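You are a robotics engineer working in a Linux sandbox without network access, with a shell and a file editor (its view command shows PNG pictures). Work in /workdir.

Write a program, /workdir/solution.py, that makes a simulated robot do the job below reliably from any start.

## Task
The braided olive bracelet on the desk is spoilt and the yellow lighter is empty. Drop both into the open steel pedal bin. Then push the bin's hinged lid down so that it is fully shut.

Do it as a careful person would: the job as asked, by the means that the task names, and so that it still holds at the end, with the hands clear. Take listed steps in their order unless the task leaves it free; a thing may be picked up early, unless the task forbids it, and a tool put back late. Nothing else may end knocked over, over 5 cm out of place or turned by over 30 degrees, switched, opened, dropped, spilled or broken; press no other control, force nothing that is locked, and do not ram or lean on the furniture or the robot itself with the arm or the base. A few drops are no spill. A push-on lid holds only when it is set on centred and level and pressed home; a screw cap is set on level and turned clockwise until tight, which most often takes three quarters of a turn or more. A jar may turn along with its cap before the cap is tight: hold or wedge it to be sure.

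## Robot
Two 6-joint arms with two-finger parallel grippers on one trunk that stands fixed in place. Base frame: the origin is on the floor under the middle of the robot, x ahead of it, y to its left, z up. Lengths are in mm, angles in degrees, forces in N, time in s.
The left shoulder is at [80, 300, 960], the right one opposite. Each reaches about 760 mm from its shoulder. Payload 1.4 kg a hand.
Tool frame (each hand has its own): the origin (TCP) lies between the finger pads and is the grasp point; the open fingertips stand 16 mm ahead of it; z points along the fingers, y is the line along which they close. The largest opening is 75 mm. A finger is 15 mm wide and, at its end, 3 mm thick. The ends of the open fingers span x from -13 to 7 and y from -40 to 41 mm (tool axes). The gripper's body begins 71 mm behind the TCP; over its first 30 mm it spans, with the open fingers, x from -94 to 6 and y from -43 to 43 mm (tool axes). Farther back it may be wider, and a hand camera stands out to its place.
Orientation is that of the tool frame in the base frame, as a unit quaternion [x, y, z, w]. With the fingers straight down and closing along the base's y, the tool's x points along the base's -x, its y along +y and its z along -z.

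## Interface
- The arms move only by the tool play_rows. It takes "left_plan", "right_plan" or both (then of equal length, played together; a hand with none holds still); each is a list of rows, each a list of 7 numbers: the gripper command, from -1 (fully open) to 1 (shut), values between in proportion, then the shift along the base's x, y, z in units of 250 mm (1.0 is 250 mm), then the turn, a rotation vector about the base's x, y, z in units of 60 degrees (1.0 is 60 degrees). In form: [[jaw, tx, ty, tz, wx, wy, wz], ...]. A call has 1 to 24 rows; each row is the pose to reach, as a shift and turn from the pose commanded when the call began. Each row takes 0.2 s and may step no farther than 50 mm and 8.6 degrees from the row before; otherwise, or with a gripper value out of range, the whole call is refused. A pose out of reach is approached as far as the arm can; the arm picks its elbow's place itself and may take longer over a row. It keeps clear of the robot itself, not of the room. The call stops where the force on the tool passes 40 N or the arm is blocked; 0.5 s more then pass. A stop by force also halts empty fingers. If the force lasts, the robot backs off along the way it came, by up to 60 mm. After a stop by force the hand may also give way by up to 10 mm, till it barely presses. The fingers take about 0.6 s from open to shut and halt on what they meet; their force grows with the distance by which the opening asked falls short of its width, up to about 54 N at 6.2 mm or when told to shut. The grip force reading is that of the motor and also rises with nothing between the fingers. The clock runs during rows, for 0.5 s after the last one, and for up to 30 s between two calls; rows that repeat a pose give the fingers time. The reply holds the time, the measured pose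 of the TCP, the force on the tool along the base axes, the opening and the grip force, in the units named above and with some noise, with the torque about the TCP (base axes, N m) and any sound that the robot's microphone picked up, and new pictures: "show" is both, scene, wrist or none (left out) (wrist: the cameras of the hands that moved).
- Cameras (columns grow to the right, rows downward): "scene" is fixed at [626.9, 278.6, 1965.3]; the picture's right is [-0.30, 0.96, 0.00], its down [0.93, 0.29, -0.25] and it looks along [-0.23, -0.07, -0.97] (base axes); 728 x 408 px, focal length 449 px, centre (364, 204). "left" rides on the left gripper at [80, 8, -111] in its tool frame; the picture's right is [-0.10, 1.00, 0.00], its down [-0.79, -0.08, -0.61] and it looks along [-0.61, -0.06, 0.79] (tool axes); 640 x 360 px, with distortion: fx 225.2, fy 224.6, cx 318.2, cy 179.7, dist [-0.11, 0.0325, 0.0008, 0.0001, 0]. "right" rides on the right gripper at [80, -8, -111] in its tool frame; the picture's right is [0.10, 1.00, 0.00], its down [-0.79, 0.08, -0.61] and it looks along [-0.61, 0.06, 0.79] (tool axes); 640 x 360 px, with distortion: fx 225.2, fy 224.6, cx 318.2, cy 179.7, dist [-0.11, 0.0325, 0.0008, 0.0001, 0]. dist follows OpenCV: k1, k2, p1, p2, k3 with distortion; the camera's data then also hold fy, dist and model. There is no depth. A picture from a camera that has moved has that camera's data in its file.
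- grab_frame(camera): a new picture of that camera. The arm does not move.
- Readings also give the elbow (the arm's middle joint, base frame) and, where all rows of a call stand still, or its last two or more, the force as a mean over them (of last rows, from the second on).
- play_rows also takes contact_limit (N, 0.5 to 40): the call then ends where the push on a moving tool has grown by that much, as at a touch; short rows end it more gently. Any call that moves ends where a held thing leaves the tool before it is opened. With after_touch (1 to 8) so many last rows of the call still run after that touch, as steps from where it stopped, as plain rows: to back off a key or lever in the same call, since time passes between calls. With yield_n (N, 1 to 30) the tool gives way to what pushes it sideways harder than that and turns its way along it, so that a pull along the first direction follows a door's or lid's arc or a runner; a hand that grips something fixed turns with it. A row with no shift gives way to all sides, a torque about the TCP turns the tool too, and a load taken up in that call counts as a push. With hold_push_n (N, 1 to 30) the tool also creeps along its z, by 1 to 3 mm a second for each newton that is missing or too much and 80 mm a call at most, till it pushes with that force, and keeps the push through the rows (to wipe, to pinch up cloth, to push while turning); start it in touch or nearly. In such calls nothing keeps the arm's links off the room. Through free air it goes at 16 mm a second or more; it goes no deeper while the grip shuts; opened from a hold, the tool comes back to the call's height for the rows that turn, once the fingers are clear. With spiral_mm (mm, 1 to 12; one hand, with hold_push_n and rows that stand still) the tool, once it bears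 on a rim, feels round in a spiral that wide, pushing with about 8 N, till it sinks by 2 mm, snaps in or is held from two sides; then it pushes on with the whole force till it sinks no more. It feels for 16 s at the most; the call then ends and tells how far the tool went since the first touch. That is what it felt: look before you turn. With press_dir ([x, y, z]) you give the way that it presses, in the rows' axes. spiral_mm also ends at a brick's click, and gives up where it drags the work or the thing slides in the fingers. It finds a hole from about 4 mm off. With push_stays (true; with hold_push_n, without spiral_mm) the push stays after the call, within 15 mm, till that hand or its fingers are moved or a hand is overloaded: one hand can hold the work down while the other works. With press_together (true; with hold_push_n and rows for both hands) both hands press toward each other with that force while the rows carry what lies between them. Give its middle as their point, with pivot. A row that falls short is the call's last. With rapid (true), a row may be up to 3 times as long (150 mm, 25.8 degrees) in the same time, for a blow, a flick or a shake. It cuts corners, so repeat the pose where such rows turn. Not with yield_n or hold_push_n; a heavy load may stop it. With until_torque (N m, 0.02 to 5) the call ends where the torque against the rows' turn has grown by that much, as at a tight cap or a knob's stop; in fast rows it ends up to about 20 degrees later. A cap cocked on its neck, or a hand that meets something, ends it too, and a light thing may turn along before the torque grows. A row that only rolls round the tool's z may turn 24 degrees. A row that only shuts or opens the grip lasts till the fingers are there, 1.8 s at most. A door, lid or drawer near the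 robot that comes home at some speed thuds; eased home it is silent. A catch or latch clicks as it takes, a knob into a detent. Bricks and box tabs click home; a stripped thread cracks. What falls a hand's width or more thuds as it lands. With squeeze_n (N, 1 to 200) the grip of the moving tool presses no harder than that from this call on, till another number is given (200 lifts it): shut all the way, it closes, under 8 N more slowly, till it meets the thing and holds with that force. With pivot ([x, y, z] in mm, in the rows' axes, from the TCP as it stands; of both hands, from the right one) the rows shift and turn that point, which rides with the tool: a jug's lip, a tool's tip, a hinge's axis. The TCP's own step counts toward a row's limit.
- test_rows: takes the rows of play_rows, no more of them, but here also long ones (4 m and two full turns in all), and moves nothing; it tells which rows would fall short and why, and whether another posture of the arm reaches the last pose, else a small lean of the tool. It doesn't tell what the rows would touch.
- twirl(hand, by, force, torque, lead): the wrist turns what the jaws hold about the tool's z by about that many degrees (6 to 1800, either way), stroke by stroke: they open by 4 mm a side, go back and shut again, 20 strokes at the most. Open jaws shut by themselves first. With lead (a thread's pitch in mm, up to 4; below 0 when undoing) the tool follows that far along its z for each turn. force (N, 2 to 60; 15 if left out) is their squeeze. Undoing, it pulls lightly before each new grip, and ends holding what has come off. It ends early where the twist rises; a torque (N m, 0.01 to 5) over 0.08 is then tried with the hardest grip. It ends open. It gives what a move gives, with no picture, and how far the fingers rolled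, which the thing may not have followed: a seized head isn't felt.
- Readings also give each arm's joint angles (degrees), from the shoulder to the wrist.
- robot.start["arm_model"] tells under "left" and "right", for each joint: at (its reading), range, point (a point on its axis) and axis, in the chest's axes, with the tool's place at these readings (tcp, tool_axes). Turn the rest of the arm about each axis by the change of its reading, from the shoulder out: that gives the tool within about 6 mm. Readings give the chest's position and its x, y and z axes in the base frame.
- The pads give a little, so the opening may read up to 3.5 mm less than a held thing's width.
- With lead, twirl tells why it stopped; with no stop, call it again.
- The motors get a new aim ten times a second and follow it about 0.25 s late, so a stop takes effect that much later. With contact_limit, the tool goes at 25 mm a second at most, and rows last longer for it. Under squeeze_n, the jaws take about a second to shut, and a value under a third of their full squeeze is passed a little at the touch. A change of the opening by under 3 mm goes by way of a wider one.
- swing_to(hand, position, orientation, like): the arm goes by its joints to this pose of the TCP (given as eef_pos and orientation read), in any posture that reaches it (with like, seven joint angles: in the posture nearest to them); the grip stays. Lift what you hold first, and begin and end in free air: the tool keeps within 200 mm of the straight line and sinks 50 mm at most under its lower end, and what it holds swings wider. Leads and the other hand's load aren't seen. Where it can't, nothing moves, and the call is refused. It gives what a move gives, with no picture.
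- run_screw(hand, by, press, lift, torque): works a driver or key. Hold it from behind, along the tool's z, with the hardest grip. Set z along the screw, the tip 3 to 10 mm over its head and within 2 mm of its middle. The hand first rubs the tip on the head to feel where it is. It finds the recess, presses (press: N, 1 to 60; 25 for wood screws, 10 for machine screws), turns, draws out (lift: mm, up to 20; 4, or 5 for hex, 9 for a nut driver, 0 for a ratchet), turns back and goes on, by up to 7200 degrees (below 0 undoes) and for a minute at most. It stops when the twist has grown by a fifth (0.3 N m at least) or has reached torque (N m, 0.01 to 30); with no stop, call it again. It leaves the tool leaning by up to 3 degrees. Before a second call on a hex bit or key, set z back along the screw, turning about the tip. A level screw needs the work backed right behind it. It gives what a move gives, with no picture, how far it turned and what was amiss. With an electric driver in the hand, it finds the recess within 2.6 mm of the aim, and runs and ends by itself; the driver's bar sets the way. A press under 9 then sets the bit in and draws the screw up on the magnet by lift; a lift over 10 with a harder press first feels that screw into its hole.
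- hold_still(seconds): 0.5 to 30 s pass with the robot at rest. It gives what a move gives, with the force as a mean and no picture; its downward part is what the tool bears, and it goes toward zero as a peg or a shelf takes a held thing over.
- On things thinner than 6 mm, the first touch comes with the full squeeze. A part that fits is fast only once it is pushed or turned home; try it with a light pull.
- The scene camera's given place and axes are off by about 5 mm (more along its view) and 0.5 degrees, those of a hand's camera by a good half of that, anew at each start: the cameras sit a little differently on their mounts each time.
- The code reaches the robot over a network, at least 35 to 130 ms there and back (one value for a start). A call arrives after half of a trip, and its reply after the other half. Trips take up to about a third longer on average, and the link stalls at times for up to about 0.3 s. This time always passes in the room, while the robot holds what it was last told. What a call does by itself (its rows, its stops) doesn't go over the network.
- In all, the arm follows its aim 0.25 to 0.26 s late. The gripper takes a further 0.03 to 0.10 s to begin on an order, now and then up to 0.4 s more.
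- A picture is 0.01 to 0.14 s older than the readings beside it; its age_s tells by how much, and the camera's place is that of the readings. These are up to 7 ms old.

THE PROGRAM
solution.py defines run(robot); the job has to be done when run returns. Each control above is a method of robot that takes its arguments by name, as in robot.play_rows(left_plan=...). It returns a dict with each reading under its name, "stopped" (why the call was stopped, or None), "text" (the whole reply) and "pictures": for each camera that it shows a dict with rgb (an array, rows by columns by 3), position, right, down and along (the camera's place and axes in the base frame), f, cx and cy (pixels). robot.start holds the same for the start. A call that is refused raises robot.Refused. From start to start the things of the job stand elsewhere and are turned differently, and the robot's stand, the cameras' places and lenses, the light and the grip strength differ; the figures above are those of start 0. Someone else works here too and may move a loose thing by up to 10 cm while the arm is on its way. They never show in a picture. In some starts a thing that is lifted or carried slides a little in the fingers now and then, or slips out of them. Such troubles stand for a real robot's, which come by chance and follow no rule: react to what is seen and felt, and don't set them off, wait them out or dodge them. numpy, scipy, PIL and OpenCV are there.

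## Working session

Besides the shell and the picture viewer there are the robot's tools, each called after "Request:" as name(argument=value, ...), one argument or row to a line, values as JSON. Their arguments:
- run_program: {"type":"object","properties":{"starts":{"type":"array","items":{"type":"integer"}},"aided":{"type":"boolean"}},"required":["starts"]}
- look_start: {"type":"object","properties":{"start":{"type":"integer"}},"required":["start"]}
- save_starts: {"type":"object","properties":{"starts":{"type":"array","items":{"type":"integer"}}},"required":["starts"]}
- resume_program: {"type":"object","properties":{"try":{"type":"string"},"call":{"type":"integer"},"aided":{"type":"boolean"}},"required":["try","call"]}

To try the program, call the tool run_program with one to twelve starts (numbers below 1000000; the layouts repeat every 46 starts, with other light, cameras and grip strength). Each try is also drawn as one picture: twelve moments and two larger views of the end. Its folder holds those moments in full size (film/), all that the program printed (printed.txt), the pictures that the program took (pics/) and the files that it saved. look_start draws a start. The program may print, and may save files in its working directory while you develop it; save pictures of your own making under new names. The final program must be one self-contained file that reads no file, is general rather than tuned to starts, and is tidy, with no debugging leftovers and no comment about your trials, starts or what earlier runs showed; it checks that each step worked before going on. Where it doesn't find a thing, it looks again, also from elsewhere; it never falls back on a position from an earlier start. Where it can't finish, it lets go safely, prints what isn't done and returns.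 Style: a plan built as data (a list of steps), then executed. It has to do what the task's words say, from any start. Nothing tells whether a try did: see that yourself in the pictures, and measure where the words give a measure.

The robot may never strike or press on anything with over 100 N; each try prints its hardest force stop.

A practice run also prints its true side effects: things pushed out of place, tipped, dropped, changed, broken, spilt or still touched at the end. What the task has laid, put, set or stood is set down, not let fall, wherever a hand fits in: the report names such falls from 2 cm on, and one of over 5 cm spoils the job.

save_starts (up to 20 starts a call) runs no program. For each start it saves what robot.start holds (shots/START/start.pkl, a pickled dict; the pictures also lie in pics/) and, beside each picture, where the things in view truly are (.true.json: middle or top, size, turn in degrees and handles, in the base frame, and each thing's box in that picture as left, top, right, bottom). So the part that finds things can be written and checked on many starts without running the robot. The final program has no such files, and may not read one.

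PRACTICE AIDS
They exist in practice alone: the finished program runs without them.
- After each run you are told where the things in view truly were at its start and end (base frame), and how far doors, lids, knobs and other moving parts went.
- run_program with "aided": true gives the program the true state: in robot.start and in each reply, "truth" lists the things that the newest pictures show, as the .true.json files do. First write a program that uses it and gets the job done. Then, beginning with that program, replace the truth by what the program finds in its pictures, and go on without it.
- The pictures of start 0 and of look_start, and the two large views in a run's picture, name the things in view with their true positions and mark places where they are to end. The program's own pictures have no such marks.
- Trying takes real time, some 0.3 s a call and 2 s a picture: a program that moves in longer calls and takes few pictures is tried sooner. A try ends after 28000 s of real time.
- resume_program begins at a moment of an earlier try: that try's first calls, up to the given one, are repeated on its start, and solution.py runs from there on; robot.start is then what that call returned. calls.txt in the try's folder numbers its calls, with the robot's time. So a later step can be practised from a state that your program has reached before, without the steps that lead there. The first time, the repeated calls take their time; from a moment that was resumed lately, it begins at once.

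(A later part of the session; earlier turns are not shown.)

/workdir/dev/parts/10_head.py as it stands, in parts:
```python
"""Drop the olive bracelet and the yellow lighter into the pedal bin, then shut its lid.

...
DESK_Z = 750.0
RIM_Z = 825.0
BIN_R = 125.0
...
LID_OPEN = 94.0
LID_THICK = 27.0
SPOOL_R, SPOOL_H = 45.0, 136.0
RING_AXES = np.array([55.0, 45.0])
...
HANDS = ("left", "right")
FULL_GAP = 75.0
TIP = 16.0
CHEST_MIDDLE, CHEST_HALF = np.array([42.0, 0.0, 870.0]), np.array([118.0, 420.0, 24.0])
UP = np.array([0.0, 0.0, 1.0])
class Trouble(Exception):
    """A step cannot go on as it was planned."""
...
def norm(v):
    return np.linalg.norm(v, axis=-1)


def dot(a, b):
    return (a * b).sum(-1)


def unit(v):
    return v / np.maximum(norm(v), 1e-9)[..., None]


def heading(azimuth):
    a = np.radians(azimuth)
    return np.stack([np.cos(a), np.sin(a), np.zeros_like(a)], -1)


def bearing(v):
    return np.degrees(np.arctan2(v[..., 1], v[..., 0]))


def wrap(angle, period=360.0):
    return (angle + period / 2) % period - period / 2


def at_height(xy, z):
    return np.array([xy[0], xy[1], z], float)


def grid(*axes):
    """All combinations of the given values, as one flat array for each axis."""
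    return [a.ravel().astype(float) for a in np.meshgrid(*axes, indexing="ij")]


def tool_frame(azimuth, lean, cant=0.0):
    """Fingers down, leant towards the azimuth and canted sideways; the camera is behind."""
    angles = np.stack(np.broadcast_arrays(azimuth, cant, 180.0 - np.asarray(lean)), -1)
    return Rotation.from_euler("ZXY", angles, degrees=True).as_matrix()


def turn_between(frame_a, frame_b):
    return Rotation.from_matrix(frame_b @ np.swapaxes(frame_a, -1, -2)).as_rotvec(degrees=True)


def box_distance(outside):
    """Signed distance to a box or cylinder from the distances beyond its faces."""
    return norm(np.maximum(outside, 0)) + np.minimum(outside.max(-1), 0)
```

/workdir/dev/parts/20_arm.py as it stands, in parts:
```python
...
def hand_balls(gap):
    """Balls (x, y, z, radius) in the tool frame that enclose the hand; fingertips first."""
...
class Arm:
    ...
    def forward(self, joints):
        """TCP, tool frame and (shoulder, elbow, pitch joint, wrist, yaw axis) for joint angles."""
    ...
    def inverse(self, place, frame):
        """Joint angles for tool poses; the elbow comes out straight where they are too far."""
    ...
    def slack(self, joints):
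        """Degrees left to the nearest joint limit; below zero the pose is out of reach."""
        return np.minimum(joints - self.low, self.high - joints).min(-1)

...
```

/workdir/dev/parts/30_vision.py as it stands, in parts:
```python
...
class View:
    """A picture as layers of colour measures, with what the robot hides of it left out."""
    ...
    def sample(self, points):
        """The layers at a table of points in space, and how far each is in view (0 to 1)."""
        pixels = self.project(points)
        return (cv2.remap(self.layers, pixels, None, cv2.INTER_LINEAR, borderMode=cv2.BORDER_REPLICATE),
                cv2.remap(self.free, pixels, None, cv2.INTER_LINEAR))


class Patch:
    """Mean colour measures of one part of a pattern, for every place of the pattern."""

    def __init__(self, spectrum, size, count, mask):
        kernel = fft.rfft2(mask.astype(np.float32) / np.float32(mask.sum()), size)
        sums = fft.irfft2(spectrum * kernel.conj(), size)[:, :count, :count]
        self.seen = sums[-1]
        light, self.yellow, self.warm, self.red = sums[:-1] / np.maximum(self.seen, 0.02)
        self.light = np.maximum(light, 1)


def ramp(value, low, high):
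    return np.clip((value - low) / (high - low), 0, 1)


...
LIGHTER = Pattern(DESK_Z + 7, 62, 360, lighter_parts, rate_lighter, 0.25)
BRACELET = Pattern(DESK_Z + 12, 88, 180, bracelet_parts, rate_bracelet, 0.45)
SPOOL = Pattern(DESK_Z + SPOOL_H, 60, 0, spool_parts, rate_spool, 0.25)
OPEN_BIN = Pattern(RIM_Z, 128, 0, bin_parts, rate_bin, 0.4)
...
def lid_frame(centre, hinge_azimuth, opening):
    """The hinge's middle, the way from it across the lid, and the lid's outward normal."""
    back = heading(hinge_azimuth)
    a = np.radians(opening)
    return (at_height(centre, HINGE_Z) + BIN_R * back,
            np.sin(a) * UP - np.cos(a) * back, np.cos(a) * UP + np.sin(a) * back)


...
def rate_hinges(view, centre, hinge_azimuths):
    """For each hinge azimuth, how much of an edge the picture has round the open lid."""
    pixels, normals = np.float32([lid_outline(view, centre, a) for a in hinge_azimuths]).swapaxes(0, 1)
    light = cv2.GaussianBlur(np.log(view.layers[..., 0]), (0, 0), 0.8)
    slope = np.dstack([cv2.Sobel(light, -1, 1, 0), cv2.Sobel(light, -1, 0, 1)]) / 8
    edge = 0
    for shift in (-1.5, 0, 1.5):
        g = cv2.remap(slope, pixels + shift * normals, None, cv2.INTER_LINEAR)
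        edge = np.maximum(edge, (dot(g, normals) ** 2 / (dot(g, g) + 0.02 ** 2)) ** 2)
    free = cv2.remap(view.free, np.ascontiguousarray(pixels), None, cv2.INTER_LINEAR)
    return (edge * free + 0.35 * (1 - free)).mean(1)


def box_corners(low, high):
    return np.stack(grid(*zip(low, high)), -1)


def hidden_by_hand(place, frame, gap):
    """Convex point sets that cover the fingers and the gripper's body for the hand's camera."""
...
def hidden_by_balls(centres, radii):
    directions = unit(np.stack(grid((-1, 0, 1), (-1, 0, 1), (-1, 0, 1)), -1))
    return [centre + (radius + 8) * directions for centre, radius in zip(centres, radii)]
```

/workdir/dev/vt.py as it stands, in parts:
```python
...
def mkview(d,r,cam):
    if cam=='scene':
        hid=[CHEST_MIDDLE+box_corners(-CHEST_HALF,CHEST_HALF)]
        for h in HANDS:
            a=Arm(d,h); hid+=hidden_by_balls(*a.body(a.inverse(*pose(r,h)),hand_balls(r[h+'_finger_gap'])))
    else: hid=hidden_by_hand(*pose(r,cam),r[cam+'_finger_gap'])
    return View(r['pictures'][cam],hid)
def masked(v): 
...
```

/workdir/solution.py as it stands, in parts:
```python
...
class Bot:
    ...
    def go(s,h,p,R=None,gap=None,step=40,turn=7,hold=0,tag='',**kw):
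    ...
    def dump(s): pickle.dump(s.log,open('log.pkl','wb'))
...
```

```bash
cd /workdir/dev; python3 - <<'E'
s=open('parts/30_vision.py').read()
s=s.replace('''        edge = np.maximum(edge, (dot(g, normals) ** 2 / (dot(g, g) + 0.02 ** 2)) ** 2)
    free = cv2.remap(view.free, np.ascontiguousarray(pixels), None, cv2.INTER_LINEAR)
    return (edge * free + 0.35 * (1 - free)).mean(1)
''','''        edge = np.maximum(edge, dot(unit(g), normals) ** 8 * dot(g, g) / (dot(g, g) + 0.05 ** 2))
    free = cv2.remap(view.free, np.ascontiguousarray(pixels), None, cv2.INTER_LINEAR)
    bend = norm(np.roll(normals, 1, 1) - np.roll(normals, -1, 1))
    weight = 0.5 + 0.5 * bend / bend.mean(1, keepdims=True)
    length = norm(np.roll(pixels, 1, 1) - pixels).sum(1)
    return ((edge * free + 0.4 * (1 - free)) * weight).mean(1) * (length / length.max()) ** 0.75
''')
s=s.replace('''

class Patch:''','''
    def shows(self, points, radius):
        """Whether most of a level disc round each point is in view, and not from too flat an angle."""
        disc = radius * heading(np.arange(0, 360, 30.0))
        steep = unit(self.picture["position"] - points)[:, 2] > 0.6
        return steep & (self.sample(points[:, None] + disc)[1].mean(1) > 0.8)

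    def clutter(self, points, radius):
        """The share of a disc round each point on the desk that is not bare desk."""
        disc = radius * np.vstack([heading(np.arange(0, 360, 45.0)), 0.5 * heading(np.arange(20, 360, 90.0))])
        layers, free = self.sample(points[:, None] + disc)
        if not (free > 0.9).any():
            return np.zeros(len(points))
        light, yellow, warm, _ = np.moveaxis(layers - np.median(layers[free > 0.9], axis=0), -1, 0)
        other = (light < -0.55 * layers[..., 0]) | (yellow > 0.07) | (warm < -0.8 * layers[..., 2])
        return (other * free + 0.1 * (1 - free)).mean(1)


class Patch:''')
open('parts/30_vision.py','w').write(s)
E
cat > parts/40_plan.py <<'E'
# ---------------------------------------------------------------- keeping clear

FINGER_BALLS = 6
LEAST_ROOM, GOOD_ROOM = 18.0, 60.0


class World:
    """What the arms have to keep clear of, as far as it has been seen."""

    def __init__(self):
        self.bin = None
        self.hinge_azimuth = None
        self.opening = LID_OPEN
        self.spool = None

    def travel_floor(self):
        """The height over which a hand may travel: above the spool while its place is unknown."""
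        return RIM_Z if self.spool is not None else DESK_Z + SPOOL_H

    def lid_distance(self, points, opening):
        hinge, across, outward = lid_frame(self.bin, self.hinge_azimuth, opening)
        offset = points - (hinge + BIN_R * across)
        height = offset @ outward
        radial = norm(offset - height[..., None] * outward)
        top = LID_THICK - 15 * ramp(radial, 0, BIN_R) ** 2
        return box_distance(np.stack([radial - BIN_R - 2, np.maximum(-height, height - top)], -1))

    def distance(self, points, other_arm):
        """Distance from points to the robot's chest and other arm, the bin's body and the spool."""
        nearest = box_distance(np.abs(points - CHEST_MIDDLE) - CHEST_HALF)
        for centre, radius, top in ((self.bin, BIN_R, RIM_Z), (self.spool, SPOOL_R, DESK_Z + SPOOL_H)):
            if centre is not None:
                beyond = np.stack([norm(points[..., :2] - centre[:2]) - radius, points[..., 2] - top], -1)
                nearest = np.minimum(nearest, box_distance(beyond))
        low, high = points.reshape(-1, 3).min(0), points.reshape(-1, 3).max(0)
        for centre, radius in zip(*other_arm):
            if norm(centre - np.clip(centre, low, high)) < radius + 2 * GOOD_ROOM:
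                nearest = np.minimum(nearest, norm(points - centre) - radius)
        return nearest


def crowding(room):
    """A cost that grows as the free room round the arm shrinks."""
    return (np.maximum(GOOD_ROOM - room, 0) / 15) ** 2


def strain(arm, joints):
    """A cost that grows near the joints' limits."""
    return (np.maximum(15 - arm.slack(joints), 0) / 12) ** 2


def through(corners, per_leg):
    """Evenly spaced points along the legs between corners (on the last axis but one)."""
    part = np.arange(per_leg)[:, None] / per_leg
    legs = corners[..., :-1, None, :] * (1 - part) + corners[..., 1:, None, :] * part
    legs = legs.reshape(*corners.shape[:-2], -1, corners.shape[-1])
    return np.concatenate([legs, corners[..., -1:, :]], -2)


def plan_path(arm, start, goal, room_at):
    """A short path of joint angles with room to spare, by way of two corners; None if none is found."""
    room_ends = room_at(np.array([start, goal]))

    def rate(paths):
        place, _, (_, _, _, wrist, _) = arm.forward(paths)
        steps = norm(np.diff(place, axis=-2)) + 1.5 * norm(np.diff(paths, axis=-2))
        run = np.concatenate([0 * steps[..., :1], steps.cumsum(-1)], -1)
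        room = room_at(paths)
        needed = np.minimum(LEAST_ROOM, np.minimum(room_ends[0] - 3 + 0.08 * run,
                                                   room_ends[1] - 3 + 0.08 * (run[..., -1:] - run)))
        folded = 130 - dot(wrist - arm.base, heading(paths[..., 0]))
        fault = np.maximum(np.maximum(needed - room, folded).max(-1), 0)
        tight = crowding(room)
        cost = run[..., -1] + (steps * (tight[..., 1:] + tight[..., :-1]) / 4).sum(-1)
        return cost + 300 * fault, fault

    def path_via(corners, per_leg):
        ends = np.broadcast_to(start, corners[..., :1, :].shape), np.broadcast_to(goal, corners[..., :1, :].shape)
        return through(np.concatenate([ends[0], corners, ends[1]], -2), per_leg)

    straight = start + (goal - start) * np.array([[1 / 3], [2 / 3]])
    if room_at(path_via(straight, 20)).min() >= min(GOOD_ROOM - 15, room_ends.min() - 1):
        if rate(path_via(straight, 20))[1] == 0:
            return path_via(straight, 60)
    random = np.random.default_rng(0)
    for width in (15.0, 30.0, 50.0):
        middle, spread, best = straight, width, straight
        for _ in range(12):
            corners = np.clip(middle + spread * random.normal(size=(160, 2, 6)), arm.low, arm.high)
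            corners[0] = best
            elite = corners[np.argsort(rate(path_via(corners, 10))[0])[:16]]
            middle, spread, best = elite.mean(0), 0.3 * spread + 0.7 * elite.std(0) + 0.3, elite[0]
        if rate(path_via(best, 40))[1] < 3:
            return path_via(best, 60)
    return None


# ---------------------------------------------------------------- moving

class Body:
    """The robot: its latest readings, its views and its moves."""

    def __init__(self, robot, world):
        self.robot, self.world = robot, world
        self.reading = robot.start
        self.arms = {hand: Arm(robot.start, hand) for hand in HANDS}
        self.opening = dict.fromkeys(HANDS, FULL_GAP)
        self.load = dict.fromkeys(HANDS)

    def pose(self, hand):
        return (np.array(self.reading[f"{hand}_eef_pos"]),
                Rotation.from_quat(self.reading[f"{hand}_orientation"]).as_matrix())

    def joints(self, hand):
        return self.arms[hand].inverse(*self.pose(hand))

    def gap(self, hand):
        return self.reading[f"{hand}_finger_gap"]

    def balls(self, hand):
        return self.arms[hand].body(self.joints(hand), hand_balls(self.gap(hand)))

    def view(self, camera, picture=None):
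        """A new (or the given) picture of the scene camera or of a hand's camera."""
        picture = picture or self.robot.grab_frame(camera=camera)["pictures"][camera]
        if camera in HANDS:
            return View(picture, hidden_by_hand(*self.pose(camera), self.gap(camera)))
        hiders = [part for hand in HANDS for part in hidden_by_balls(*self.balls(hand))]
        return View(picture, hiders + [CHEST_MIDDLE + box_corners(-CHEST_HALF, CHEST_HALF)])

    def room(self, hand, joints, floor, gap=None, opening=None, touching=False):
        """Free room round the arm and its load; the fingers may be touching the floor or the lid."""
        arm = self.arms[hand]
        balls = hand_balls(self.gap(hand) if gap is None else gap)
        if self.load[hand] is not None:
            balls = np.vstack([balls, self.load[hand]])
        centres, radii = arm.body(joints, balls)
        surfaces = centres[..., 2] - floor
        if self.world.bin is not None:
            opening = self.world.opening if opening is None else opening
            surfaces = np.minimum(surfaces, self.world.lid_distance(centres, opening))
        if touching:
            surfaces[..., :FINGER_BALLS] = np.inf
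        other = self.balls(HANDS[1 - HANDS.index(hand)])
        room = np.minimum(surfaces, self.world.distance(centres, other)) - radii
        on_hand = centres[..., :len(balls), :]
        for upper_arm in np.moveaxis(centres[..., -3:, :], -2, 0):
            own = norm(on_hand - upper_arm[..., None, :]) - balls[:, 3] - radii[-1]
            room[..., :len(balls)] = np.minimum(room[..., :len(balls)], own + 20)
        return room.min(-1)

    def play(self, hand, rows, **options):
        jaw = 1 - 2 * self.opening[hand] / FULL_GAP
        plan = [[float(v) for v in (jaw, *shift / 250, *turn / 60)] for shift, turn in rows]
        self.reading = self.robot.play_rows(**{f"{hand}_plan": plan}, **options)
        return self.reading["stopped"]

    def follow(self, hand, places, frames, step=35.0, **options):
        """Move through closely spaced poses; tells why the robot stopped, if it did."""
        pace = np.maximum(norm(np.diff(places, axis=0)) / step, norm(turn_between(frames[:-1], frames[1:])) / 6)
        run = np.concatenate([[0], pace.cumsum()])
        marks = np.linspace(0, run[-1], int(np.ceil(run[-1])) + 1)[1:]
        left = list(np.searchsorted(run, marks - 1e-6)) or [len(places) - 1]
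        while left:
            place, frame = self.pose(hand)
            rows, last = [], np.zeros((2, 3))
            while left and len(rows) < 20 and norm(last[1]) < 120:
                aim = np.array([places[left[0]] - place, turn_between(frame, frames[left[0]])])
                part = min(1.0, 1 / max(norm(aim[0] - last[0]) / 48, norm(aim[1] - last[1]) / 8.4, 1e-6))
                last = last + part * (aim - last)
                rows.append(last)
                if part == 1:
                    left.pop(0)
            stopped = self.play(hand, rows, **options)
            if stopped or (self.load[hand] is not None and self.gap(hand) < EMPTY_GAP):
                return stopped or "the load is gone"
        return None

    def move(self, hand, place, frame=None, step=25.0, **options):
        """Move the tool in a straight line."""
        from_place, from_frame = self.pose(hand)
        turn = turn_between(from_frame, from_frame if frame is None else frame)
        part = np.linspace(0, 1, 200)[:, None]
        frames = Rotation.from_rotvec(part * turn, degrees=True).as_matrix() @ from_frame
        return self.follow(hand, from_place + part * (place - from_place), frames, step, **options)

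    def settle(self, hand, place, frame, within):
        """Move to a pose near by and make up for the joints' lag until the tool is there."""
        for _ in range(4):
            at_place, at_frame = self.pose(hand)
            if norm(place - at_place) < within and norm(turn_between(at_frame, frame)) < max(3, within / 2):
                return None
            stopped = self.move(hand, place, frame)
            if stopped:
                return stopped
        return None

    def travel(self, hand, goal, step=35.0):
        """Go to the given joint angles round everything in the way."""
        arm, floor = self.arms[hand], self.world.travel_floor()
        path = plan_path(arm, self.joints(hand), goal, lambda joints: self.room(hand, joints, floor))
        if path is None:
            raise Trouble(f"the {hand} arm has no free way")
        places, frames, _ = arm.forward(path)
        return self.follow(hand, places, frames, step) or self.settle(hand, places[-1], frames[-1], 12)

    def set_fingers(self, hand, gap, **options):
        self.opening[hand] = gap
        self.play(hand, np.zeros((2, 2, 3)), **options)

    def cheapest(self, hand, stages, cost, room_of):
        """Of candidates, each a row of poses (stages), the index of the best that is in reach and free."""
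        arm = self.arms[hand]
        joints = np.array([arm.inverse(places, frames) for places, frames in stages])
        smooth = np.abs(np.diff(joints, axis=0)).max((0, 2), initial=0) < 60
        usable = np.flatnonzero((arm.slack(joints).min(0) > 0) & smooth)
        if not len(usable):
            return None, np.inf
        joints = joints[:, usable]
        room = np.min([room_of(stage, at) for stage, at in enumerate(joints)], axis=0)
        total = cost[usable] + strain(arm, joints).max(0) + crowding(room)
        total[room < LEAST_ROOM / 2] = np.inf
        best = total.argmin()
        return (usable[best], total[best]) if np.isfinite(total[best]) else (None, np.inf)


E
cat > parts/50_job.py <<'E'
# ---------------------------------------------------------------- the things to throw away

@dataclass(frozen=True)
class Thing:
    """A thing lying on the desk. Its grips and outline are given in its own level frame."""
    name: str
    pattern: Pattern
    width: float
    height: float
    grips: np.ndarray
    outline: np.ndarray
    most_skew: float
    easy_cant: float

    @staticmethod
    def placed(points, sighting):
        along = heading(sighting.yaw)
        return sighting.place + points[:, :1] * along + points[:, 1:2] * np.cross(UP, along)

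    def grips_at(self, sighting):
        """Where it can be pinched, and the azimuth in which it runs there."""
        return self.placed(self.grips, sighting), sighting.yaw + self.grips[:, 2]


def ring_points(count):
    a = np.linspace(0, 2 * np.pi, count, endpoint=False)
    tangent = np.stack([-np.sin(a), np.cos(a)], -1) * RING_AXES
    return np.column_stack([np.stack([np.cos(a), np.sin(a)], -1) * RING_AXES, bearing(tangent)])


THE_BRACELET = Thing("olive bracelet", BRACELET, width=11, height=25, grips=ring_points(36),
                     outline=ring_points(12), most_skew=30, easy_cant=10)
THE_LIGHTER = Thing("yellow lighter", LIGHTER, width=24, height=12, grips=np.array([[5.0, 0.0, 0.0]]),
                    outline=np.array([[-28.0, 0.0], [0.0, 0.0], [28.0, 0.0]]), most_skew=45, easy_cant=6)

PADS = np.array([0.0, 0.0, 10.0])
WORK_MIDDLE, WORK_HALF = np.array([400.0, 100.0]), 750.0


@dataclass
class Grasp:
    hand: str
    frame: np.ndarray
    gap: float
    skew: float
    down: np.ndarray
    near: np.ndarray
    hover: np.ndarray


def pads_place(place, frame):
    return place + frame @ PADS


# ---------------------------------------------------------------- the job

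class Job:
    def __init__(self, robot):
        self.world = World()
        self.body = Body(robot, self.world)
        self.resting = set()

    # -- looking

    def nearest_hand(self, point):
        return min(HANDS, key=lambda hand: norm(point - self.body.arms[hand].base))

    def look_at(self, point):
        """Bring a hand's camera over the point; its view, or None if no hand gets there."""
        hand = self.nearest_hand(point)
        arm, floor = self.body.arms[hand], self.world.travel_floor()
        aside, lean, slant, height = grid(range(-60, 61, 20), range(-10, 51, 10), (0, 12, 24, 36, 46),
                                          (1040, 1080, 1120, 1160, 1200))
        azimuth = bearing(point - arm.base) + aside
        frames = tool_frame(azimuth, lean)
        back = (height - point[2]) * np.tan(np.radians(slant))
        camera = at_height(point, 0) + height[:, None] * UP - back[:, None] * heading(azimuth)
        places = camera - frames @ CAMERA
        off_middle = np.abs(slant - lean - 17)
        cost = (slant / 20) ** 2 + (aside / 60) ** 2 + ((1200 - height) / 70) ** 2 + (off_middle / 7) ** 4
        cost[off_middle > 12] = np.inf
        best, _ = self.body.cheapest(hand, [(places, frames)], cost, lambda _, q: self.body.room(hand, q, floor))
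        if best is None:
            return None
        self.take_turn(hand)
        self.body.travel(hand, arm.inverse(places[best], frames[best]))
        return self.body.view(hand)

    def look_for(self, pattern, spots):
        """Search the scene picture, then look at the spots in turn. Gives a sighting and its view."""
        scene = self.body.view("scene")
        sighting = search(scene, pattern, WORK_MIDDLE, WORK_HALF)
        if sighting:
            return sighting, scene
        spots = spots[np.argsort(scene.shows(spots, 60), kind="stable")]
        while len(spots):
            view = self.look_at(spots[0])
            if view is not None:
                for seen, centre, half in ((self.body.view("scene"), WORK_MIDDLE, WORK_HALF), (view, spots[0], 260)):
                    sighting = search(seen, pattern, centre, half)
                    if sighting:
                        return sighting, seen
            spots = spots[1:]
            if view is not None and len(spots):
                spots = spots[~view.shows(spots, 45)]
        return None, None

    def spots_in_reach(self, z, first):
        """Places all over the arms' reach at this height, the nearest to the first one in front."""
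        x, y = grid(np.arange(100, 801, 140), np.arange(-600, 901, 140))
        spots = np.column_stack([x, y, np.full_like(x, z)])
        reach = np.min([norm(spots[:, :2] - arm.base[:2]) for arm in self.body.arms.values()], axis=0)
        spots = spots[(reach > 200) & (reach < 720)]
        return spots[np.argsort(norm(spots[:, :2] - first[:2]))]

    def desk_spots(self, first):
        """Places in reach that the scene picture doesn't show to be something else than desk."""
        scene = self.body.view("scene")
        spots = self.spots_in_reach(DESK_Z, first)
        layers, free = scene.sample(spots[:, None] + 60 * heading(np.arange(0, 360, 30.0)))
        wood = (layers[..., 2] > 0.1) & (free > 0.5)
        known = spots[wood.any(1)]
        if not len(known):
            return spots
        beside_desk = norm(spots[:, None] - known).min(1) < 300
        return spots[wood.any(1) | (beside_desk & (free.mean(1) < 0.6))]

    def note_bin(self, view, centre, half):
        sighting = search(view, OPEN_BIN, centre, half)
        if sighting:
            azimuths = np.arange(0, 360, 2.0)
            self.world.bin = sighting.place
            self.world.hinge_azimuth = azimuths[rate_hinges(view, sighting.place, azimuths).argmax()]
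        return sighting is not None

    def note_spool(self, near):
        """Find the spool, which stands tall enough to be hit, if it is anywhere about the place."""
        if self.world.spool is None:
            outward = bearing(near - self.body.arms[self.nearest_hand(near)].base)
            around = at_height(near, SPOOL.z) + 120 * heading(outward + np.array([0, -60, 60, -120, 120, 180]))
            sighting, _ = self.look_for(SPOOL, around)
            self.world.spool = sighting.place if sighting else None

    # -- resting

    def rest(self, hand):
        """Fold the arm up near its shoulder, clear of the bin."""
        if hand in self.resting:
            return
        arm, floor = self.body.arms[hand], self.world.travel_floor()
        swing, radius, height = grid(np.arange(0, 76, 15), (230, 270), (960, 990))
        azimuth = swing * np.sign(arm.base[1])
        places = at_height(arm.base, 0) + radius[:, None] * heading(azimuth) + height[:, None] * UP
        frames = tool_frame(azimuth, 10 + 0 * azimuth)
        cost = (swing / 40) ** 2
        if self.world.bin is not None:
            cost += (np.maximum(340 - norm(places[:, :2] - self.world.bin[:2]), 0) / 30) ** 2
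        best, _ = self.body.cheapest(hand, [(places, frames)], cost, lambda _, q: self.body.room(hand, q, floor))
        if best is None or self.body.travel(hand, arm.inverse(places[best], frames[best])):
            raise Trouble(f"the {hand} arm cannot get out of the way")
        self.resting.add(hand)

    def take_turn(self, hand):
        """One hand works at a time; the other waits out of its way."""
        self.rest(HANDS[1 - HANDS.index(hand)])
        self.resting.discard(hand)

    # -- picking up

    def choose_grasp(self, thing, sighting, view, hands):
        """The most upright pinch across the thing that is in reach and clear of its neighbours."""
        points, azimuths = thing.grips_at(sighting)
        many = len(points) > 1
        index, skew, flip, lean, cant = grid(
            range(0, len(points), 2), np.arange(-thing.most_skew, thing.most_skew + 1, 15 if many else 5), (0, 180),
            np.arange(-24, 43, 6 if many else 3), np.arange(-15, 16, 5 if many else 3))
        index = index.astype(int)
        frames = tool_frame(azimuths[index] + skew + flip, lean, cant)
        slant = np.radians(np.abs(skew))
        gaps = np.minimum(thing.width / np.cos(slant) + 20 * np.tan(slant) + 32, FULL_GAP)
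        down = points[index] - frames @ PADS
        down[:, 2] = DESK_Z + TIP + gaps / 2 * np.abs(frames[:, 2, 1])
        near = down + (thing.height + 16) * UP
        rise = self.world.travel_floor() + 50 - (DESK_Z + thing.height + 16)
        hover = near + rise * frames[:, :, 2] / frames[:, 2:, 2]
        cost = (skew / 25) ** 2 + (lean / 30) ** 2 + (cant / thing.easy_cant) ** 2
        for side in (-1, 1):
            beside = points + side * (thing.width / 2 + 22) * heading(azimuths + 90)
            cost += 8 * view.clutter(beside, 13)[index]
        stages = [(down, frames), (near, frames), ((near + hover) / 2, frames), (hover, frames)]
        options = []
        for hand in hands:
            place, frame = self.body.pose(hand)
            change = (norm(turn_between(frame, frames)) / 120) ** 2
            if len(hands) == 1:
                change += ramp(norm(hover - place), 0, 80)
            best, total = self.body.cheapest(hand, stages, cost + change, lambda _, q, hand=hand: self.body.room(
                hand, q, DESK_Z - 25, gap=gaps.mean(), touching=True))
            if best is not None:
                options.append((total + 4 * (hand != self.nearest_hand(sighting.place)), hand, best))
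        if not options:
            raise Trouble(f"no hand can take hold of the {thing.name}")
        _, hand, k = min(options)
        return Grasp(hand, frames[k], gaps[k], skew[k], down[k], near[k], hover[k])

    def hover_over(self, thing, sighting, view):
        """Come over the thing and look again until the hand stands right for what it sees."""
        grasp = self.choose_grasp(thing, sighting, view, HANDS)
        hand = grasp.hand
        self.take_turn(hand)
        for _ in range(4):
            self.body.opening[hand] = grasp.gap
            if self.body.travel(hand, self.body.arms[hand].inverse(grasp.hover, grasp.frame)):
                raise Trouble("the arm met something on its way")
            view = self.body.view(hand)
            sighting = search(view, thing.pattern, sighting.place, 150)
            if sighting is None:
                raise Trouble(f"the {thing.name} is not where it was seen")
            grasp = self.choose_grasp(thing, sighting, view, [hand])
            place, frame = self.body.pose(hand)
            if norm(grasp.hover - place) < 35 and norm(turn_between(frame, grasp.frame)) < 20:
                return grasp, sighting
        raise Trouble(f"the hand doesn't come to rest over the {thing.name}")

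    def misfit(self, thing, hand, sighting):
        """Look closely: the new sighting and the level shift from the pads to the nearest grip."""
        sighting = search(self.body.view(hand), thing.pattern, sighting.place, 40)
        if sighting is None:
            raise Trouble(f"the {thing.name} is no longer under the hand")
        place, frame = self.body.pose(hand)
        points, azimuths = thing.grips_at(sighting)
        shifts = (points - pads_place(place, frame)) * [1, 1, 0]
        k = norm(shifts).argmin()
        skew = wrap(bearing(frame[:, 1]) - 90 - azimuths[k], 180)
        return sighting, shifts[k], skew

    def touch_down(self, hand, place, frame):
        """Lower the tool to the place and on until it touches, a little way beyond at the most."""
        for _ in range(3):
            stopped = self.body.move(hand, place - 12 * UP, frame, step=4, contact_limit=7)
            short = self.body.pose(hand)[0][2] - place[2]
            if short < (10 if stopped else 5):
                return True
        return False

    def close_in(self, thing, grasp, sighting):
        """Bring the open fingers down on both sides of the thing, checking by sight on the way."""
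        body, hand = self.body, grasp.hand
        body.opening[hand] = grasp.gap
        near = grasp.near
        for _ in range(4):
            if body.settle(hand, near, grasp.frame, 5):
                raise Trouble("the hand met something on its way down")
            sighting, shift, skew = self.misfit(thing, hand, sighting)
            if norm(shift) > 30 or abs(skew) > abs(grasp.skew) + 20:
                raise Trouble(f"the {thing.name} has moved")
            near = at_height(body.pose(hand)[0] + shift, near[2])
            if norm(shift) < 6:
                break
        if not self.touch_down(hand, at_height(near, grasp.down[2]), grasp.frame):
            raise Trouble("the fingers don't get down to the desk")
        sighting, shift, skew = self.misfit(thing, hand, sighting)
        across = abs(shift @ body.pose(hand)[1][:, 1])
        if norm(shift) > 18 or across > 13 or abs(skew) > abs(grasp.skew) + 20:
            raise Trouble(f"the {thing.name} is not between the fingers")
        return sighting, shift

    def withdraw(self, grasp):
        """Straight up off the desk, then back along the fingers."""
        body, hand = self.body, grasp.hand
        place = body.pose(hand)[0]
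        if place[2] < grasp.near[2] - 5:
            body.move(hand, at_height(place, grasp.near[2]), step=10)
        return body.move(hand, grasp.hover, grasp.frame)

    def holds(self, thing, hand):
        return EMPTY_GAP < self.body.gap(hand) < 1.6 * thing.width + 12

    def pick_up(self, thing, sighting, view):
        body = self.body
        grasp, sighting = self.hover_over(thing, sighting, view)
        hand = grasp.hand
        try:
            sighting, shift = self.close_in(thing, grasp, sighting)
            body.set_fingers(hand, 0)
            if not self.holds(thing, hand):
                body.set_fingers(hand, grasp.gap)
                raise Trouble(f"the fingers have missed the {thing.name}")
        except Trouble:
            self.withdraw(grasp)
            raise
        place, frame = body.pose(hand)
        outline = thing.placed(thing.outline, sighting) - shift
        body.load[hand] = np.column_stack([(outline - place) @ frame, np.full(len(outline), 16.0)])
        self.withdraw(grasp)
        return grasp

    # -- dropping

    def choose_drop(self, hand):
        """Joint angles that hold the load low over the middle of the bin, fingers as far down as may be."""
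        arm, load = self.body.arms[hand], self.body.load[hand][:, :3]
        aside, lean, roll, short, height = grid(range(-40, 41, 20), range(0, 91, 10), range(-90, 91, 30),
                                                (0, 15, 30, 45), (45, 75, 105, 135))
        toward = bearing(self.world.bin - arm.base)
        frames = tool_frame(toward + aside, lean) @ Rotation.from_euler("z", roll[:, None], degrees=True).as_matrix()
        from_lid = -15 * heading(self.world.hinge_azimuth)
        places = (self.world.bin + from_lid - short[:, None] * heading(toward) + height[:, None] * UP
                  - frames @ load.mean(0))
        cost = ((lean / 40) ** 2 + (short / 18) ** 2 + (height / 90) ** 2
                + (norm(turn_between(self.body.pose(hand)[1], frames)) / 120) ** 2)
        best, _ = self.body.cheapest(hand, [(places, frames)], cost,
                                     lambda _, q: self.body.room(hand, q, RIM_Z - 15, gap=FULL_GAP))
        if best is None:
            raise Trouble("the hand cannot get over the bin")
        return arm.inverse(places[best], frames[best])

    def load_place(self, hand):
        place, frame = self.body.pose(hand)
        return place + frame @ self.body.load[hand][:, :3].mean(0)

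    def put_back(self, grasp):
        """Lay the load down where it was taken and let go of it."""
        body, hand = self.body, grasp.hand
        body.travel(hand, body.arms[hand].inverse(grasp.hover, grasp.frame))
        body.move(hand, grasp.near, grasp.frame)
        self.touch_down(hand, grasp.down, grasp.frame)
        body.load[hand] = None
        body.set_fingers(hand, grasp.gap)
        self.withdraw(grasp)

    def carry_to_bin(self, thing, grasp):
        """Carry the thing over the bin and let it go. Gives the place where it left the hand."""
        body, hand = self.body, grasp.hand
        try:
            for _ in range(3):
                if not self.holds(thing, hand) or norm((self.load_place(hand) - self.world.bin)[:2]) < 65:
                    break
                body.travel(hand, self.choose_drop(hand), step=30)
            else:
                raise Trouble("the hand doesn't get over the bin")
        except Trouble:
            self.put_back(grasp)
            raise
        where = self.load_place(hand)
        held = self.holds(thing, hand)
        body.load[hand] = None
        body.set_fingers(hand, FULL_GAP)
        print(thing.name, "released" if held else "slipped", where.round(), body.reading.get("heard"))
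        return where, held

    # -- the steps of the plan

    def find_bin(self):
        for hand in (None, *HANDS):
            if hand:
                self.rest(hand)
            if self.note_bin(self.body.view("scene"), WORK_MIDDLE, WORK_HALF):
                break
        else:
            raise Trouble("the open bin is not to be seen")
        for hand in HANDS:
            centres, _ = self.body.balls(hand)
            if norm(centres[:, :2] - self.world.bin[:2]).min() < BIN_R:
                self.rest(hand)
        scene = self.body.view("scene")
        self.note_bin(scene, self.world.bin, 40)
        spool = search(scene, SPOOL, WORK_MIDDLE, WORK_HALF)
        self.world.spool = spool.place if spool else None

    def throw_away(self, thing):
        last_seen = self.world.bin
        for _ in range(7):
            sighting, view = self.look_for(thing.pattern, self.desk_spots(last_seen))
            if sighting is None:
                raise Trouble(f"the {thing.name} is not to be seen on the desk")
            last_seen = sighting.place
            try:
                self.note_spool(sighting.place)
                grasp = self.pick_up(thing, sighting, view)
                last_seen, held = self.carry_to_bin(thing, grasp)
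            except Trouble as trouble:
                print(f"Trying again: {trouble}.")
                continue
            if held:
                return
        raise Trouble(f"the {thing.name} could not be brought to the bin")

    def choose_push(self):
        """The hand, and its poses from behind the open lid to just over the shut one."""
        world = self.world
        openings = np.array([LID_OPEN, LID_OPEN, 80, 65, 50, 35, 20, 8, 0])
        off_lid = np.array([60, 0, 0, 0, 0, 0, 0, 0, 0])
        radius, aside, turn, lean_from, lean_to = grid((140, 170, 200), (-40, 0, 40), range(-60, 61, 20),
                                                       range(20, 81, 15), range(10, 71, 10))
        top = LID_THICK - 15 * (np.hypot(radius - BIN_R, aside) / BIN_R) ** 2
        options = []
        for hand in HANDS:
            azimuth = bearing(world.bin - self.body.arms[hand].base) + turn
            stages, facing = [], []
            for opening, off in zip(openings, off_lid):
                hinge, across, outward = lid_frame(world.bin, world.hinge_azimuth, opening)
                tips = (hinge + radius[:, None] * across + aside[:, None] * np.cross(across, outward)
                        + (top + off)[:, None] * outward)
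                frames = tool_frame(azimuth, lean_to + (lean_from - lean_to) * opening / LID_OPEN)
                stages.append((tips - TIP * frames[:, :, 2], frames))
                facing.append(-frames[:, :, 2] @ outward)
            cost = (3 * (1 - np.min(facing, axis=0)) ** 2 + (aside / 50) ** 2 + ((radius - 190) / 60) ** 2
                    + (lean_to / 60) ** 2 + (turn / 80) ** 2)
            best, total = self.body.cheapest(hand, stages, cost, lambda k, q, hand=hand: self.body.room(
                hand, q, RIM_Z - 15, gap=0, opening=openings[k], touching=True))
            if best is not None:
                options.append((total, hand, np.array([p[best] for p, _ in stages]),
                                np.array([f[best] for _, f in stages])))
        if not options:
            raise Trouble("no hand can get behind the lid")
        return min(options, key=lambda option: option[0])[1:]

    def shut_lid(self):
        body, world = self.body, self.world
        for _ in range(3):
            for hand in HANDS:
                self.rest(hand)
            self.note_bin(body.view("scene"), world.bin, 60)
            hand, places, frames = self.choose_push()
            self.take_turn(hand)
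            arm = body.arms[hand]
            joints = arm.inverse(places, frames)
            body.set_fingers(hand, 0)
            if body.travel(hand, joints[0]):
                continue
            body.follow(hand, *arm.forward(through(joints[:-1], 20))[:2], step=12)
            down = self.touch_down(hand, places[-1], frames[-1])
            print("lid touch", body.pose(hand)[0] - places[-1], body.reading["stopped"])
            body.move(hand, places[-3], frames[-3])
            world.opening = 0.0
            self.rest(hand)
            if down and search(body.view("scene"), OPEN_BIN, world.bin, 20) is None:
                return
            world.opening = LID_OPEN
        raise Trouble("the lid does not stay shut")

    def clear_hands(self):
        for hand in HANDS:
            self.rest(hand)


PLAN = [
    ("find the open bin", Job.find_bin, ()),
    ("drop the olive bracelet into the bin", Job.throw_away, (THE_BRACELET,)),
    ("drop the yellow lighter into the bin", Job.throw_away, (THE_LIGHTER,)),
    ("push the bin's lid shut", Job.shut_lid, ()),
    ("take the hands clear", Job.clear_hands, ()),
]


def run(robot):
    job = Job(robot)
    for number, (name, step, arguments) in enumerate(PLAN):
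        try:
            step(job, *arguments)
        except (Trouble, robot.Refused) as trouble:
            print(f"Stopped: {trouble}.")
            print("Not done: " + "; ".join(later[0] for later in PLAN[number:]) + ".")
            return
        print(f"Done: {name}.")
E
sed -i 's/^TIP = 16.0/EMPTY_GAP = 2.0\nTIP = 16.0\nCAMERA = np.array([80.0, 0.0, -111.0])/' parts/10_head.py
cat > parts/90_debug.py <<'E'


import pickle, time
_run, _search = run, search
class _Spy:
    def __init__(s, r): s._r = r; s.start = r.start; s.Refused = r.Refused; s.log = [('start', {}, r.start)]; s.n = 0
    def __getattr__(s, name):
        def call(**k):
            import sys
            r = getattr(s._r, name)(**k); s.log.append((name, k, r)); s.n += 1
            f = sys._getframe(1); names = []
            while f is not None:
                if f.f_code.co_name not in ('play', 'follow', '<module>', 'run', 'call'): names.append(f.f_code.co_name)
                if f.f_code.co_name == 'run': break
                f = f.f_back
            if name == 'play_rows':
                h = 'left' if 'left_plan' in k else 'right'
                print('  #%d t=%.0f %s n=%d %s %s gap %.1f F%s %s %s' % (s.n, r['time_s'], h[0], len(k[h + '_plan']), '<'.join(names[:3]), np.round(r[h + '_eef_pos']).astype(int).tolist(), r[h + '_finger_gap'], np.round(r[h + '_contact_force']).astype(int).tolist(), (r['stopped'] or '')[:110], [str(x)[:60] + ':' + str(v)[:80] for x, v in r.items() if x == 'heard' or 'reach' in x]))
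            else: print('  #%d %s %s %s' % (s.n, name, k, '<'.join(names[:3])))
            return r
        return call
def search(view, pattern, centre, half):
    import dataclasses
    f = _search(view, dataclasses.replace(pattern, enough=-1), centre, half)
    print('     see', pattern.rate.__name__[5:], f.place.round().tolist(), round(f.yaw), '%.2f' % f.score)
    return f if f.score >= pattern.enough else None
_cg = Job.choose_grasp
def _choose(self, *a):
    g = _cg(self, *a); q = self.body.arms[g.hand].inverse(g.down, g.frame)
    print('     grasp', g.hand, g.down.round().tolist(), 'az %d lean %d cant %d skew %d gap %d' % (bearing(g.frame[:, 1]) - 90, np.degrees(np.arcsin(-g.frame[2, 0])), np.degrees(np.arcsin(g.frame[2, 1])), g.skew, g.gap), q.round().tolist(), 'room %d' % self.body.room(g.hand, q, DESK_Z - 25, gap=g.gap, touching=True))
    return g
Job.choose_grasp = _choose
def run(robot):
    spy = _Spy(robot); t = time.process_time()
    try: _run(spy)
    finally:
        pickle.dump(spy.log, open('log.pkl', 'wb')); print('cpu %.0f' % (time.process_time() - t))
E
cat > build.sh <<'E'
cd /workdir/dev; if [ "$1" = final ]; then cat parts/[1-5]*.py > ../solution.py; else cat parts/*.py > ../solution.py; fi; python3 -c "import ast;ast.parse(open('/workdir/solution.py').read())"
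E
bash build.sh; wc -l ../solution.py
```

```text
1156 ../solution.py
```

Request:
run_program(
  starts=[2],
  aided=true,
)

```text
start 2: the program ran to its end; ended at 116 s after 63 calls; force stops 0; side effects: none; picture: runs/009_start2/film.png
truly, at the start (base frame, mm): olive bracelet with the bare white core middle [494.0, 397.0, 760.0], turned -90.0 degrees; pedal bin middle [480.0, -150.0, 652.0], turned 145.0 degrees; yellow lighter middle [341.0, 133.0, 756.0], turned -159.0 degrees; pedal bin lid middle [395.0, -271.0, 954.0], turned to 94.0 degrees (shut 0.0, open 94.0); cracked phone middle [391.0, 515.0, 754.0], turned -92.0 degrees; bracelet tail middle [453.0, 515.0, 752.0]; olive spool middle [597.0, 367.0, 818.0], turned -90.0 degrees; loose spool end middle [628.0, 317.0, 755.0]; lighter button middle [372.0, 151.0, 755.0], slid to -0.0 (shut 0.0, open 4.0); black chair middle [498.0, -215.0, 414.0], turned -180.0 degrees
truly, at the end (base frame, mm): pedal bin middle [480.0, -150.0, 652.0], turned 145.0 degrees; yellow lighter middle [498.0, -126.0, 517.0], turned -136.0 degrees; pedal bin lid middle [481.0, -149.0, 843.0], turned to -0.0 degrees (shut 0.0, open 94.0); cracked phone middle [391.0, 515.0, 754.0], turned -92.0 degrees; olive spool middle [597.0, 367.0, 818.0], turned -90.0 degrees; loose spool end middle [628.0, 317.0, 755.0]
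truly, parts that move: pedal bin lid turns from 0 (shut) to 94 (open) degrees: 94 at the start, -0 to 94 on the way, -0 at the end; lighter button slides from 0 (shut) to 4 (open) mm: -0 at the start, -0 to -0 on the way, -0 at the end; pedal turns from 0 (shut) to 6 (open) degrees: -0 at the start, -0 to -0 on the way, -0 at the end
id [474, -151, 963] gap 0.0 F[-8, -3, -3]  []
  #48 t=88 r n=7 shut_lid [502, -113, 895] gap 0.0 F[-9, -5, -2]  []
  #49 t=90 r n=10 move<touch_down<shut_lid [502, -113, 890] gap 0.0 F[0, -1, 0] stopped in row 3 (right hand): the force on the tool changed by as much as was asked; the commanded pose now l []
  #50 t=91 r n=9 move<touch_down<shut_lid [502, -113, 893] gap 0.0 F[-9, -4, -1] stopped in row 2 (right hand): the force on the tool changed by as much as was asked; the commanded pose now l []
  #51 t=92 r n=9 move<touch_down<shut_lid [502, -114, 889] gap 0.0 F[-4, -2, -1] stopped in row 2 (right hand): the force on the tool changed by as much as was asked; the commanded pose now l []
lid touch [-2.54455717 -5.90984347 19.58707595] stopped in row 2 (right hand): the force on the tool changed by as much as was asked; the commanded pose now lies on the row's line, as far along as the tool got
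  #52 t=93 r n=2 move<shut_lid [491, -123, 925] gap 0.0 F[7, 4, 2]  []
  #53 t=96 r n=13 travel<rest<shut_lid [264, -416, 965] gap 0.0 F[5, -2, 2]  []
  #54 grab_frame {'camera': 'scene'} view<shut_lid
     see bin [482.0, -144.0, 825.0] 0 0.00
  #55 t=98 r n=2 set_fingers<shut_lid [264, -416, 965] gap 0.0 F[3, -1, 2]  []
  #56 t=102 r n=15 travel<shut_lid [343, -338, 998] gap 0.0 F[4, -3, 3]  []
  #57 t=106 r n=20 shut_lid [475, -150, 963] gap 0.0 F[-5, -2, -2]  []
  #58 t=108 r n=7 shut_lid [502, -114, 895] gap 0.0 F[-5, -3, -1]  []
  #59 t=109 r n=10 move<touch_down<shut_lid [502, -115, 890] gap 0.0 F[-8, -3, -2] stopped in row 2 (right hand): the force on the tool changed by as much as was asked; the commanded pose now l []
  #60 t=110 r n=9 move<touch_down<shut_lid [502, -114, 893] gap 0.0 F[-4, -2, -1] stopped in row 2 (right hand): the force on the tool changed by as much as was asked; the commanded pose now l []
  #61 t=112 r n=9 move<touch_down<shut_lid [502, -113, 891] gap 0.0 F[5, 1, 1] stopped in row 2 (right hand): the force on the tool changed by as much as was asked; the commanded pose now l []
lid touch [-2.84455717 -4.40984347 20.78707595] stopped in row 2 (right hand): the force on the tool changed by as much as was asked; the commanded pose now lies on the row's line, as far along as the tool got
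  #62 t=113 r n=2 move<shut_lid [491, -124, 926] gap 0.0 F[9, 4, 1]  []
  #63 t=116 r n=13 travel<rest<shut_lid [262, -417, 963] gap 0.0 F[2, -1, 3]  []
Stopped: the lid does not stay shut.
Not done: push the bin's lid shut; take the hands clear.
cpu 13
```

```bash
cd /workdir/runs/009_start2; wc -l /workdir/dev/parts/*; sed 's/the force on the tool changed.*l \[/TOUCH [/' printed.txt | cut -c1-170 | head -75
```

```text
   88 /workdir/dev/parts/10_head.py
   91 /workdir/dev/parts/20_arm.py
  248 /workdir/dev/parts/30_vision.py
  226 /workdir/dev/parts/40_plan.py
  466 /workdir/dev/parts/50_job.py
   37 /workdir/dev/parts/90_debug.py
 1156 total
  #1 grab_frame {'camera': 'scene'} view<find_bin
     see bin [482.0, -144.0, 825.0] 0 1.30
  #2 grab_frame {'camera': 'scene'} view<find_bin
     see bin [482.0, -144.0, 825.0] 0 1.30
     see spool [598.0, 371.0, 886.0] 0 0.64
Done: find the open bin.
  #3 grab_frame {'camera': 'scene'} view<desk_spots<throw_away
  #4 grab_frame {'camera': 'scene'} view<look_for<throw_away
     see bracelet [495.0, 403.0, 762.0] 74 0.72
     grasp left [449.0, 407.0, 768.0] az 82 lean -5 cant -4 skew 0 gap 43 [24.0, 46.0, 78.0, 55.0, -8.0, -58.0] room 60
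  #5 t=5 r n=6 travel<rest<take_turn [262, -416, 959] gap 75.0 F[4, -2, 2]  []
  #6 t=8 l n=14 travel<hover_over<pick_up [441, 418, 895] gap 42.9 F[-5, -2, 0]  []
  #7 grab_frame {'camera': 'left'} view<hover_over<pick_up
     see bracelet [496.0, 400.0, 762.0] 65 1.04
     grasp left [449.0, 394.0, 766.0] az -269 lean -12 cant 0 skew 0 gap 43 [24.0, 49.0, 74.0, 62.0, -11.0, -66.0] room 57
  #8 t=10 l n=4 move<settle<close_in [453, 396, 810] gap 42.9 F[2, 2, 1]  []
  #9 t=11 l n=1 move<settle<close_in [450, 394, 807] gap 42.9 F[0, 1, 2]  []
  #10 grab_frame {'camera': 'left'} view<misfit<close_in
     see bracelet [494.0, 395.0, 762.0] 65 0.94
  #11 t=15 l n=14 move<touch_down<close_in [448, 395, 767] gap 42.9 F[0, 0, 1] stopped in row 14 (left hand): TOUCH []
  #12 grab_frame {'camera': 'left'} view<misfit<close_in
     see bracelet [491.0, 394.0, 762.0] 65 1.01
  #13 t=17 l n=2 set_fingers<pick_up<throw_away [449, 395, 766] gap 6.5 F[0, -1, 1]  []
  #14 t=18 l n=5 move<withdraw<pick_up [444, 393, 799] gap 6.8 F[0, 0, -4]  []
  #15 t=20 l n=4 move<withdraw<pick_up [451, 411, 889] gap 6.8 F[-3, -3, -3]  []
  #16 t=29 l n=20 travel<carry_to_bin<throw_away [462, -94, 931] gap 5.9 F[-9, 9, -4]  []
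  #17 t=30 l n=1 move<settle<travel [463, -97, 921] gap 5.9 F[-7, 7, -2]  []
  #18 t=31 l n=2 set_fingers<carry_to_bin<throw_away [463, -98, 922] gap 74.7 F[-5, 5, -2]  []
olive bracelet released [ 492. -130.  932.] None
Done: drop the olive bracelet into the bin.
  #19 grab_frame {'camera': 'scene'} view<desk_spots<throw_away
  #20 grab_frame {'camera': 'scene'} view<look_for<throw_away
     see lighter [342.0, 137.0, 757.0] 203 0.89
     grasp left [337.0, 135.0, 766.0] az 22 lean 0 cant 0 skew 0 gap 56 [-25.0, 34.0, 99.0, 47.0, 0.0, -48.0] room 70
  #21 t=36 l n=8 travel<hover_over<pick_up [336, 132, 884] gap 55.7 F[5, -3, 0]  []
  #22 grab_frame {'camera': 'left'} view<hover_over<pick_up
     see lighter [343.0, 119.0, 757.0] 197 1.33
     grasp left [338.0, 118.0, 766.0] az 17 lean 0 cant 0 skew 0 gap 56 [-28.0, 36.0, 96.0, 48.0, 0.0, -45.0] room 68
  #23 t=39 l n=4 move<settle<close_in [341, 119, 800] gap 55.7 F[-1, 1, 2]  []
  #24 t=40 l n=1 move<settle<close_in [336, 119, 792] gap 55.7 F[-5, 3, 1]  []
  #25 grab_frame {'camera': 'left'} view<misfit<close_in
     see lighter [337.0, 119.0, 757.0] 197 1.95
  #26 t=43 l n=10 move<touch_down<close_in [335, 117, 768] gap 55.7 F[0, 0, 0] stopped in row 10 (left hand): TOUCH []
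  #27 grab_frame {'camera': 'left'} view<misfit<close_in
     see lighter [336.0, 119.0, 757.0] 197 2.09
  #28 t=45 l n=2 set_fingers<pick_up<throw_away [335, 117, 768] gap 23.6 F[0, 0, 1]  []
  #29 t=46 l n=3 move<withdraw<pick_up [333, 118, 787] gap 23.6 F[-2, 1, -1]  []
  #30 t=48 l n=5 move<withdraw<pick_up [339, 117, 891] gap 23.6 F[-3, 1, -3]  []
  #31 t=50 l n=10 travel<carry_to_bin<throw_away [486, -130, 918] gap 23.6 F[-11, 10, -3]  []
  #32 t=52 l n=2 set_fingers<carry_to_bin<throw_away [487, -132, 920] gap 74.5 F[-2, 3, 0]  ['heard:thud']
yellow lighter released [ 493. -130.  909.] thud
Done: drop the yellow lighter into the bin.
  #33 t=56 l n=15 travel<rest<shut_lid [291, 297, 955] gap 74.5 F[5, -1, 1]  []
  #34 grab_frame {'camera': 'scene'} view<shut_lid
     see bin [482.0, -144.0, 825.0] 0 1.29
  #35 t=58 r n=2 set_fingers<shut_lid [261, -416, 959] gap 0.0 F[0, 1, 0]  []
  #36 t=61 r n=15 travel<shut_lid [347, -338, 999] gap 0.0 F[0, 2, 0]  []
  #37 t=66 r n=20 shut_lid [476, -150, 962] gap 0.0 F[-7, -4, -2]  ['heard:thud']
  #38 t=68 r n=7 shut_lid [501, -113, 895] gap 0.0 F[-6, -2, -1]  []
  #39 t=69 r n=10 move<touch_down<shut_lid [502, -113, 892] gap 0.0 F[2, 1, 0] stopped in row 2 (right hand): TOUCH []
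  #40 t=70 r n=9 move<touch_down<shut_lid [502, -113, 893] gap 0.0 F[-1, 0, 0] stopped in row 2 (right hand): TOUCH []
  #41 t=71 r n=9 move<touch_down<shut_lid [502, -113, 893] gap 0.0 F[-2, -1, 0] stopped in row 1 (right hand): TOUCH []
lid touch [-3.04455717 -4.50984347 23.58707595] stopped in row 1 (right hand): the force on the tool changed by as much as was asked; the commanded pose now lies on the r
  #42 t=72 r n=2 move<shut_lid [491, -124, 922] gap 0.0 F[6, 1, 0]  []
  #43 t=76 r n=13 travel<rest<shut_lid [263, -416, 962] gap 0.0 F[4, 0, 2]  []
  #44 grab_frame {'camera': 'scene'} view<shut_lid
     see bin [482.0, -144.0, 825.0] 0 0.00
  #45 t=77 r n=2 set_fingers<shut_lid [263, -416, 962] gap 0.0 F[2, -1, 0]  []
  #46 t=81 r n=15 travel<shut_lid [344, -338, 1000] gap 0.0 F[2, -2, 2]  []
  #47 t=86 r n=20 shut_lid [474, -151, 963] gap 0.0 F[-8, -3, -3]  []
  #48 t=88 r n=7 shut_lid [502, -113, 895] gap 0.0 F[-9, -5, -2]  []
  #49 t=90 r n=10 move<touch_down<shut_lid [502, -113, 890] gap 0.0 F[0, -1, 0] stopped in row 3 (right hand): TOUCH []
  #50 t=91 r n=9 move<touch_down<shut_lid [502, -113, 893] gap 0.0 F[-9, -4, -1] stopped in row 2 (right hand): TOUCH []
  #51 t=92 r n=9 move<touch_down<shut_lid [502, -114, 889] gap 0.0 F[-4, -2, -1] stopped in row 2 (right hand): TOUCH []
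lid touch [-2.54455717 -5.90984347 19.58707595] stopped in row 2 (right hand): the force on the tool changed by as much as was asked; the commanded pose now lies on the r
```

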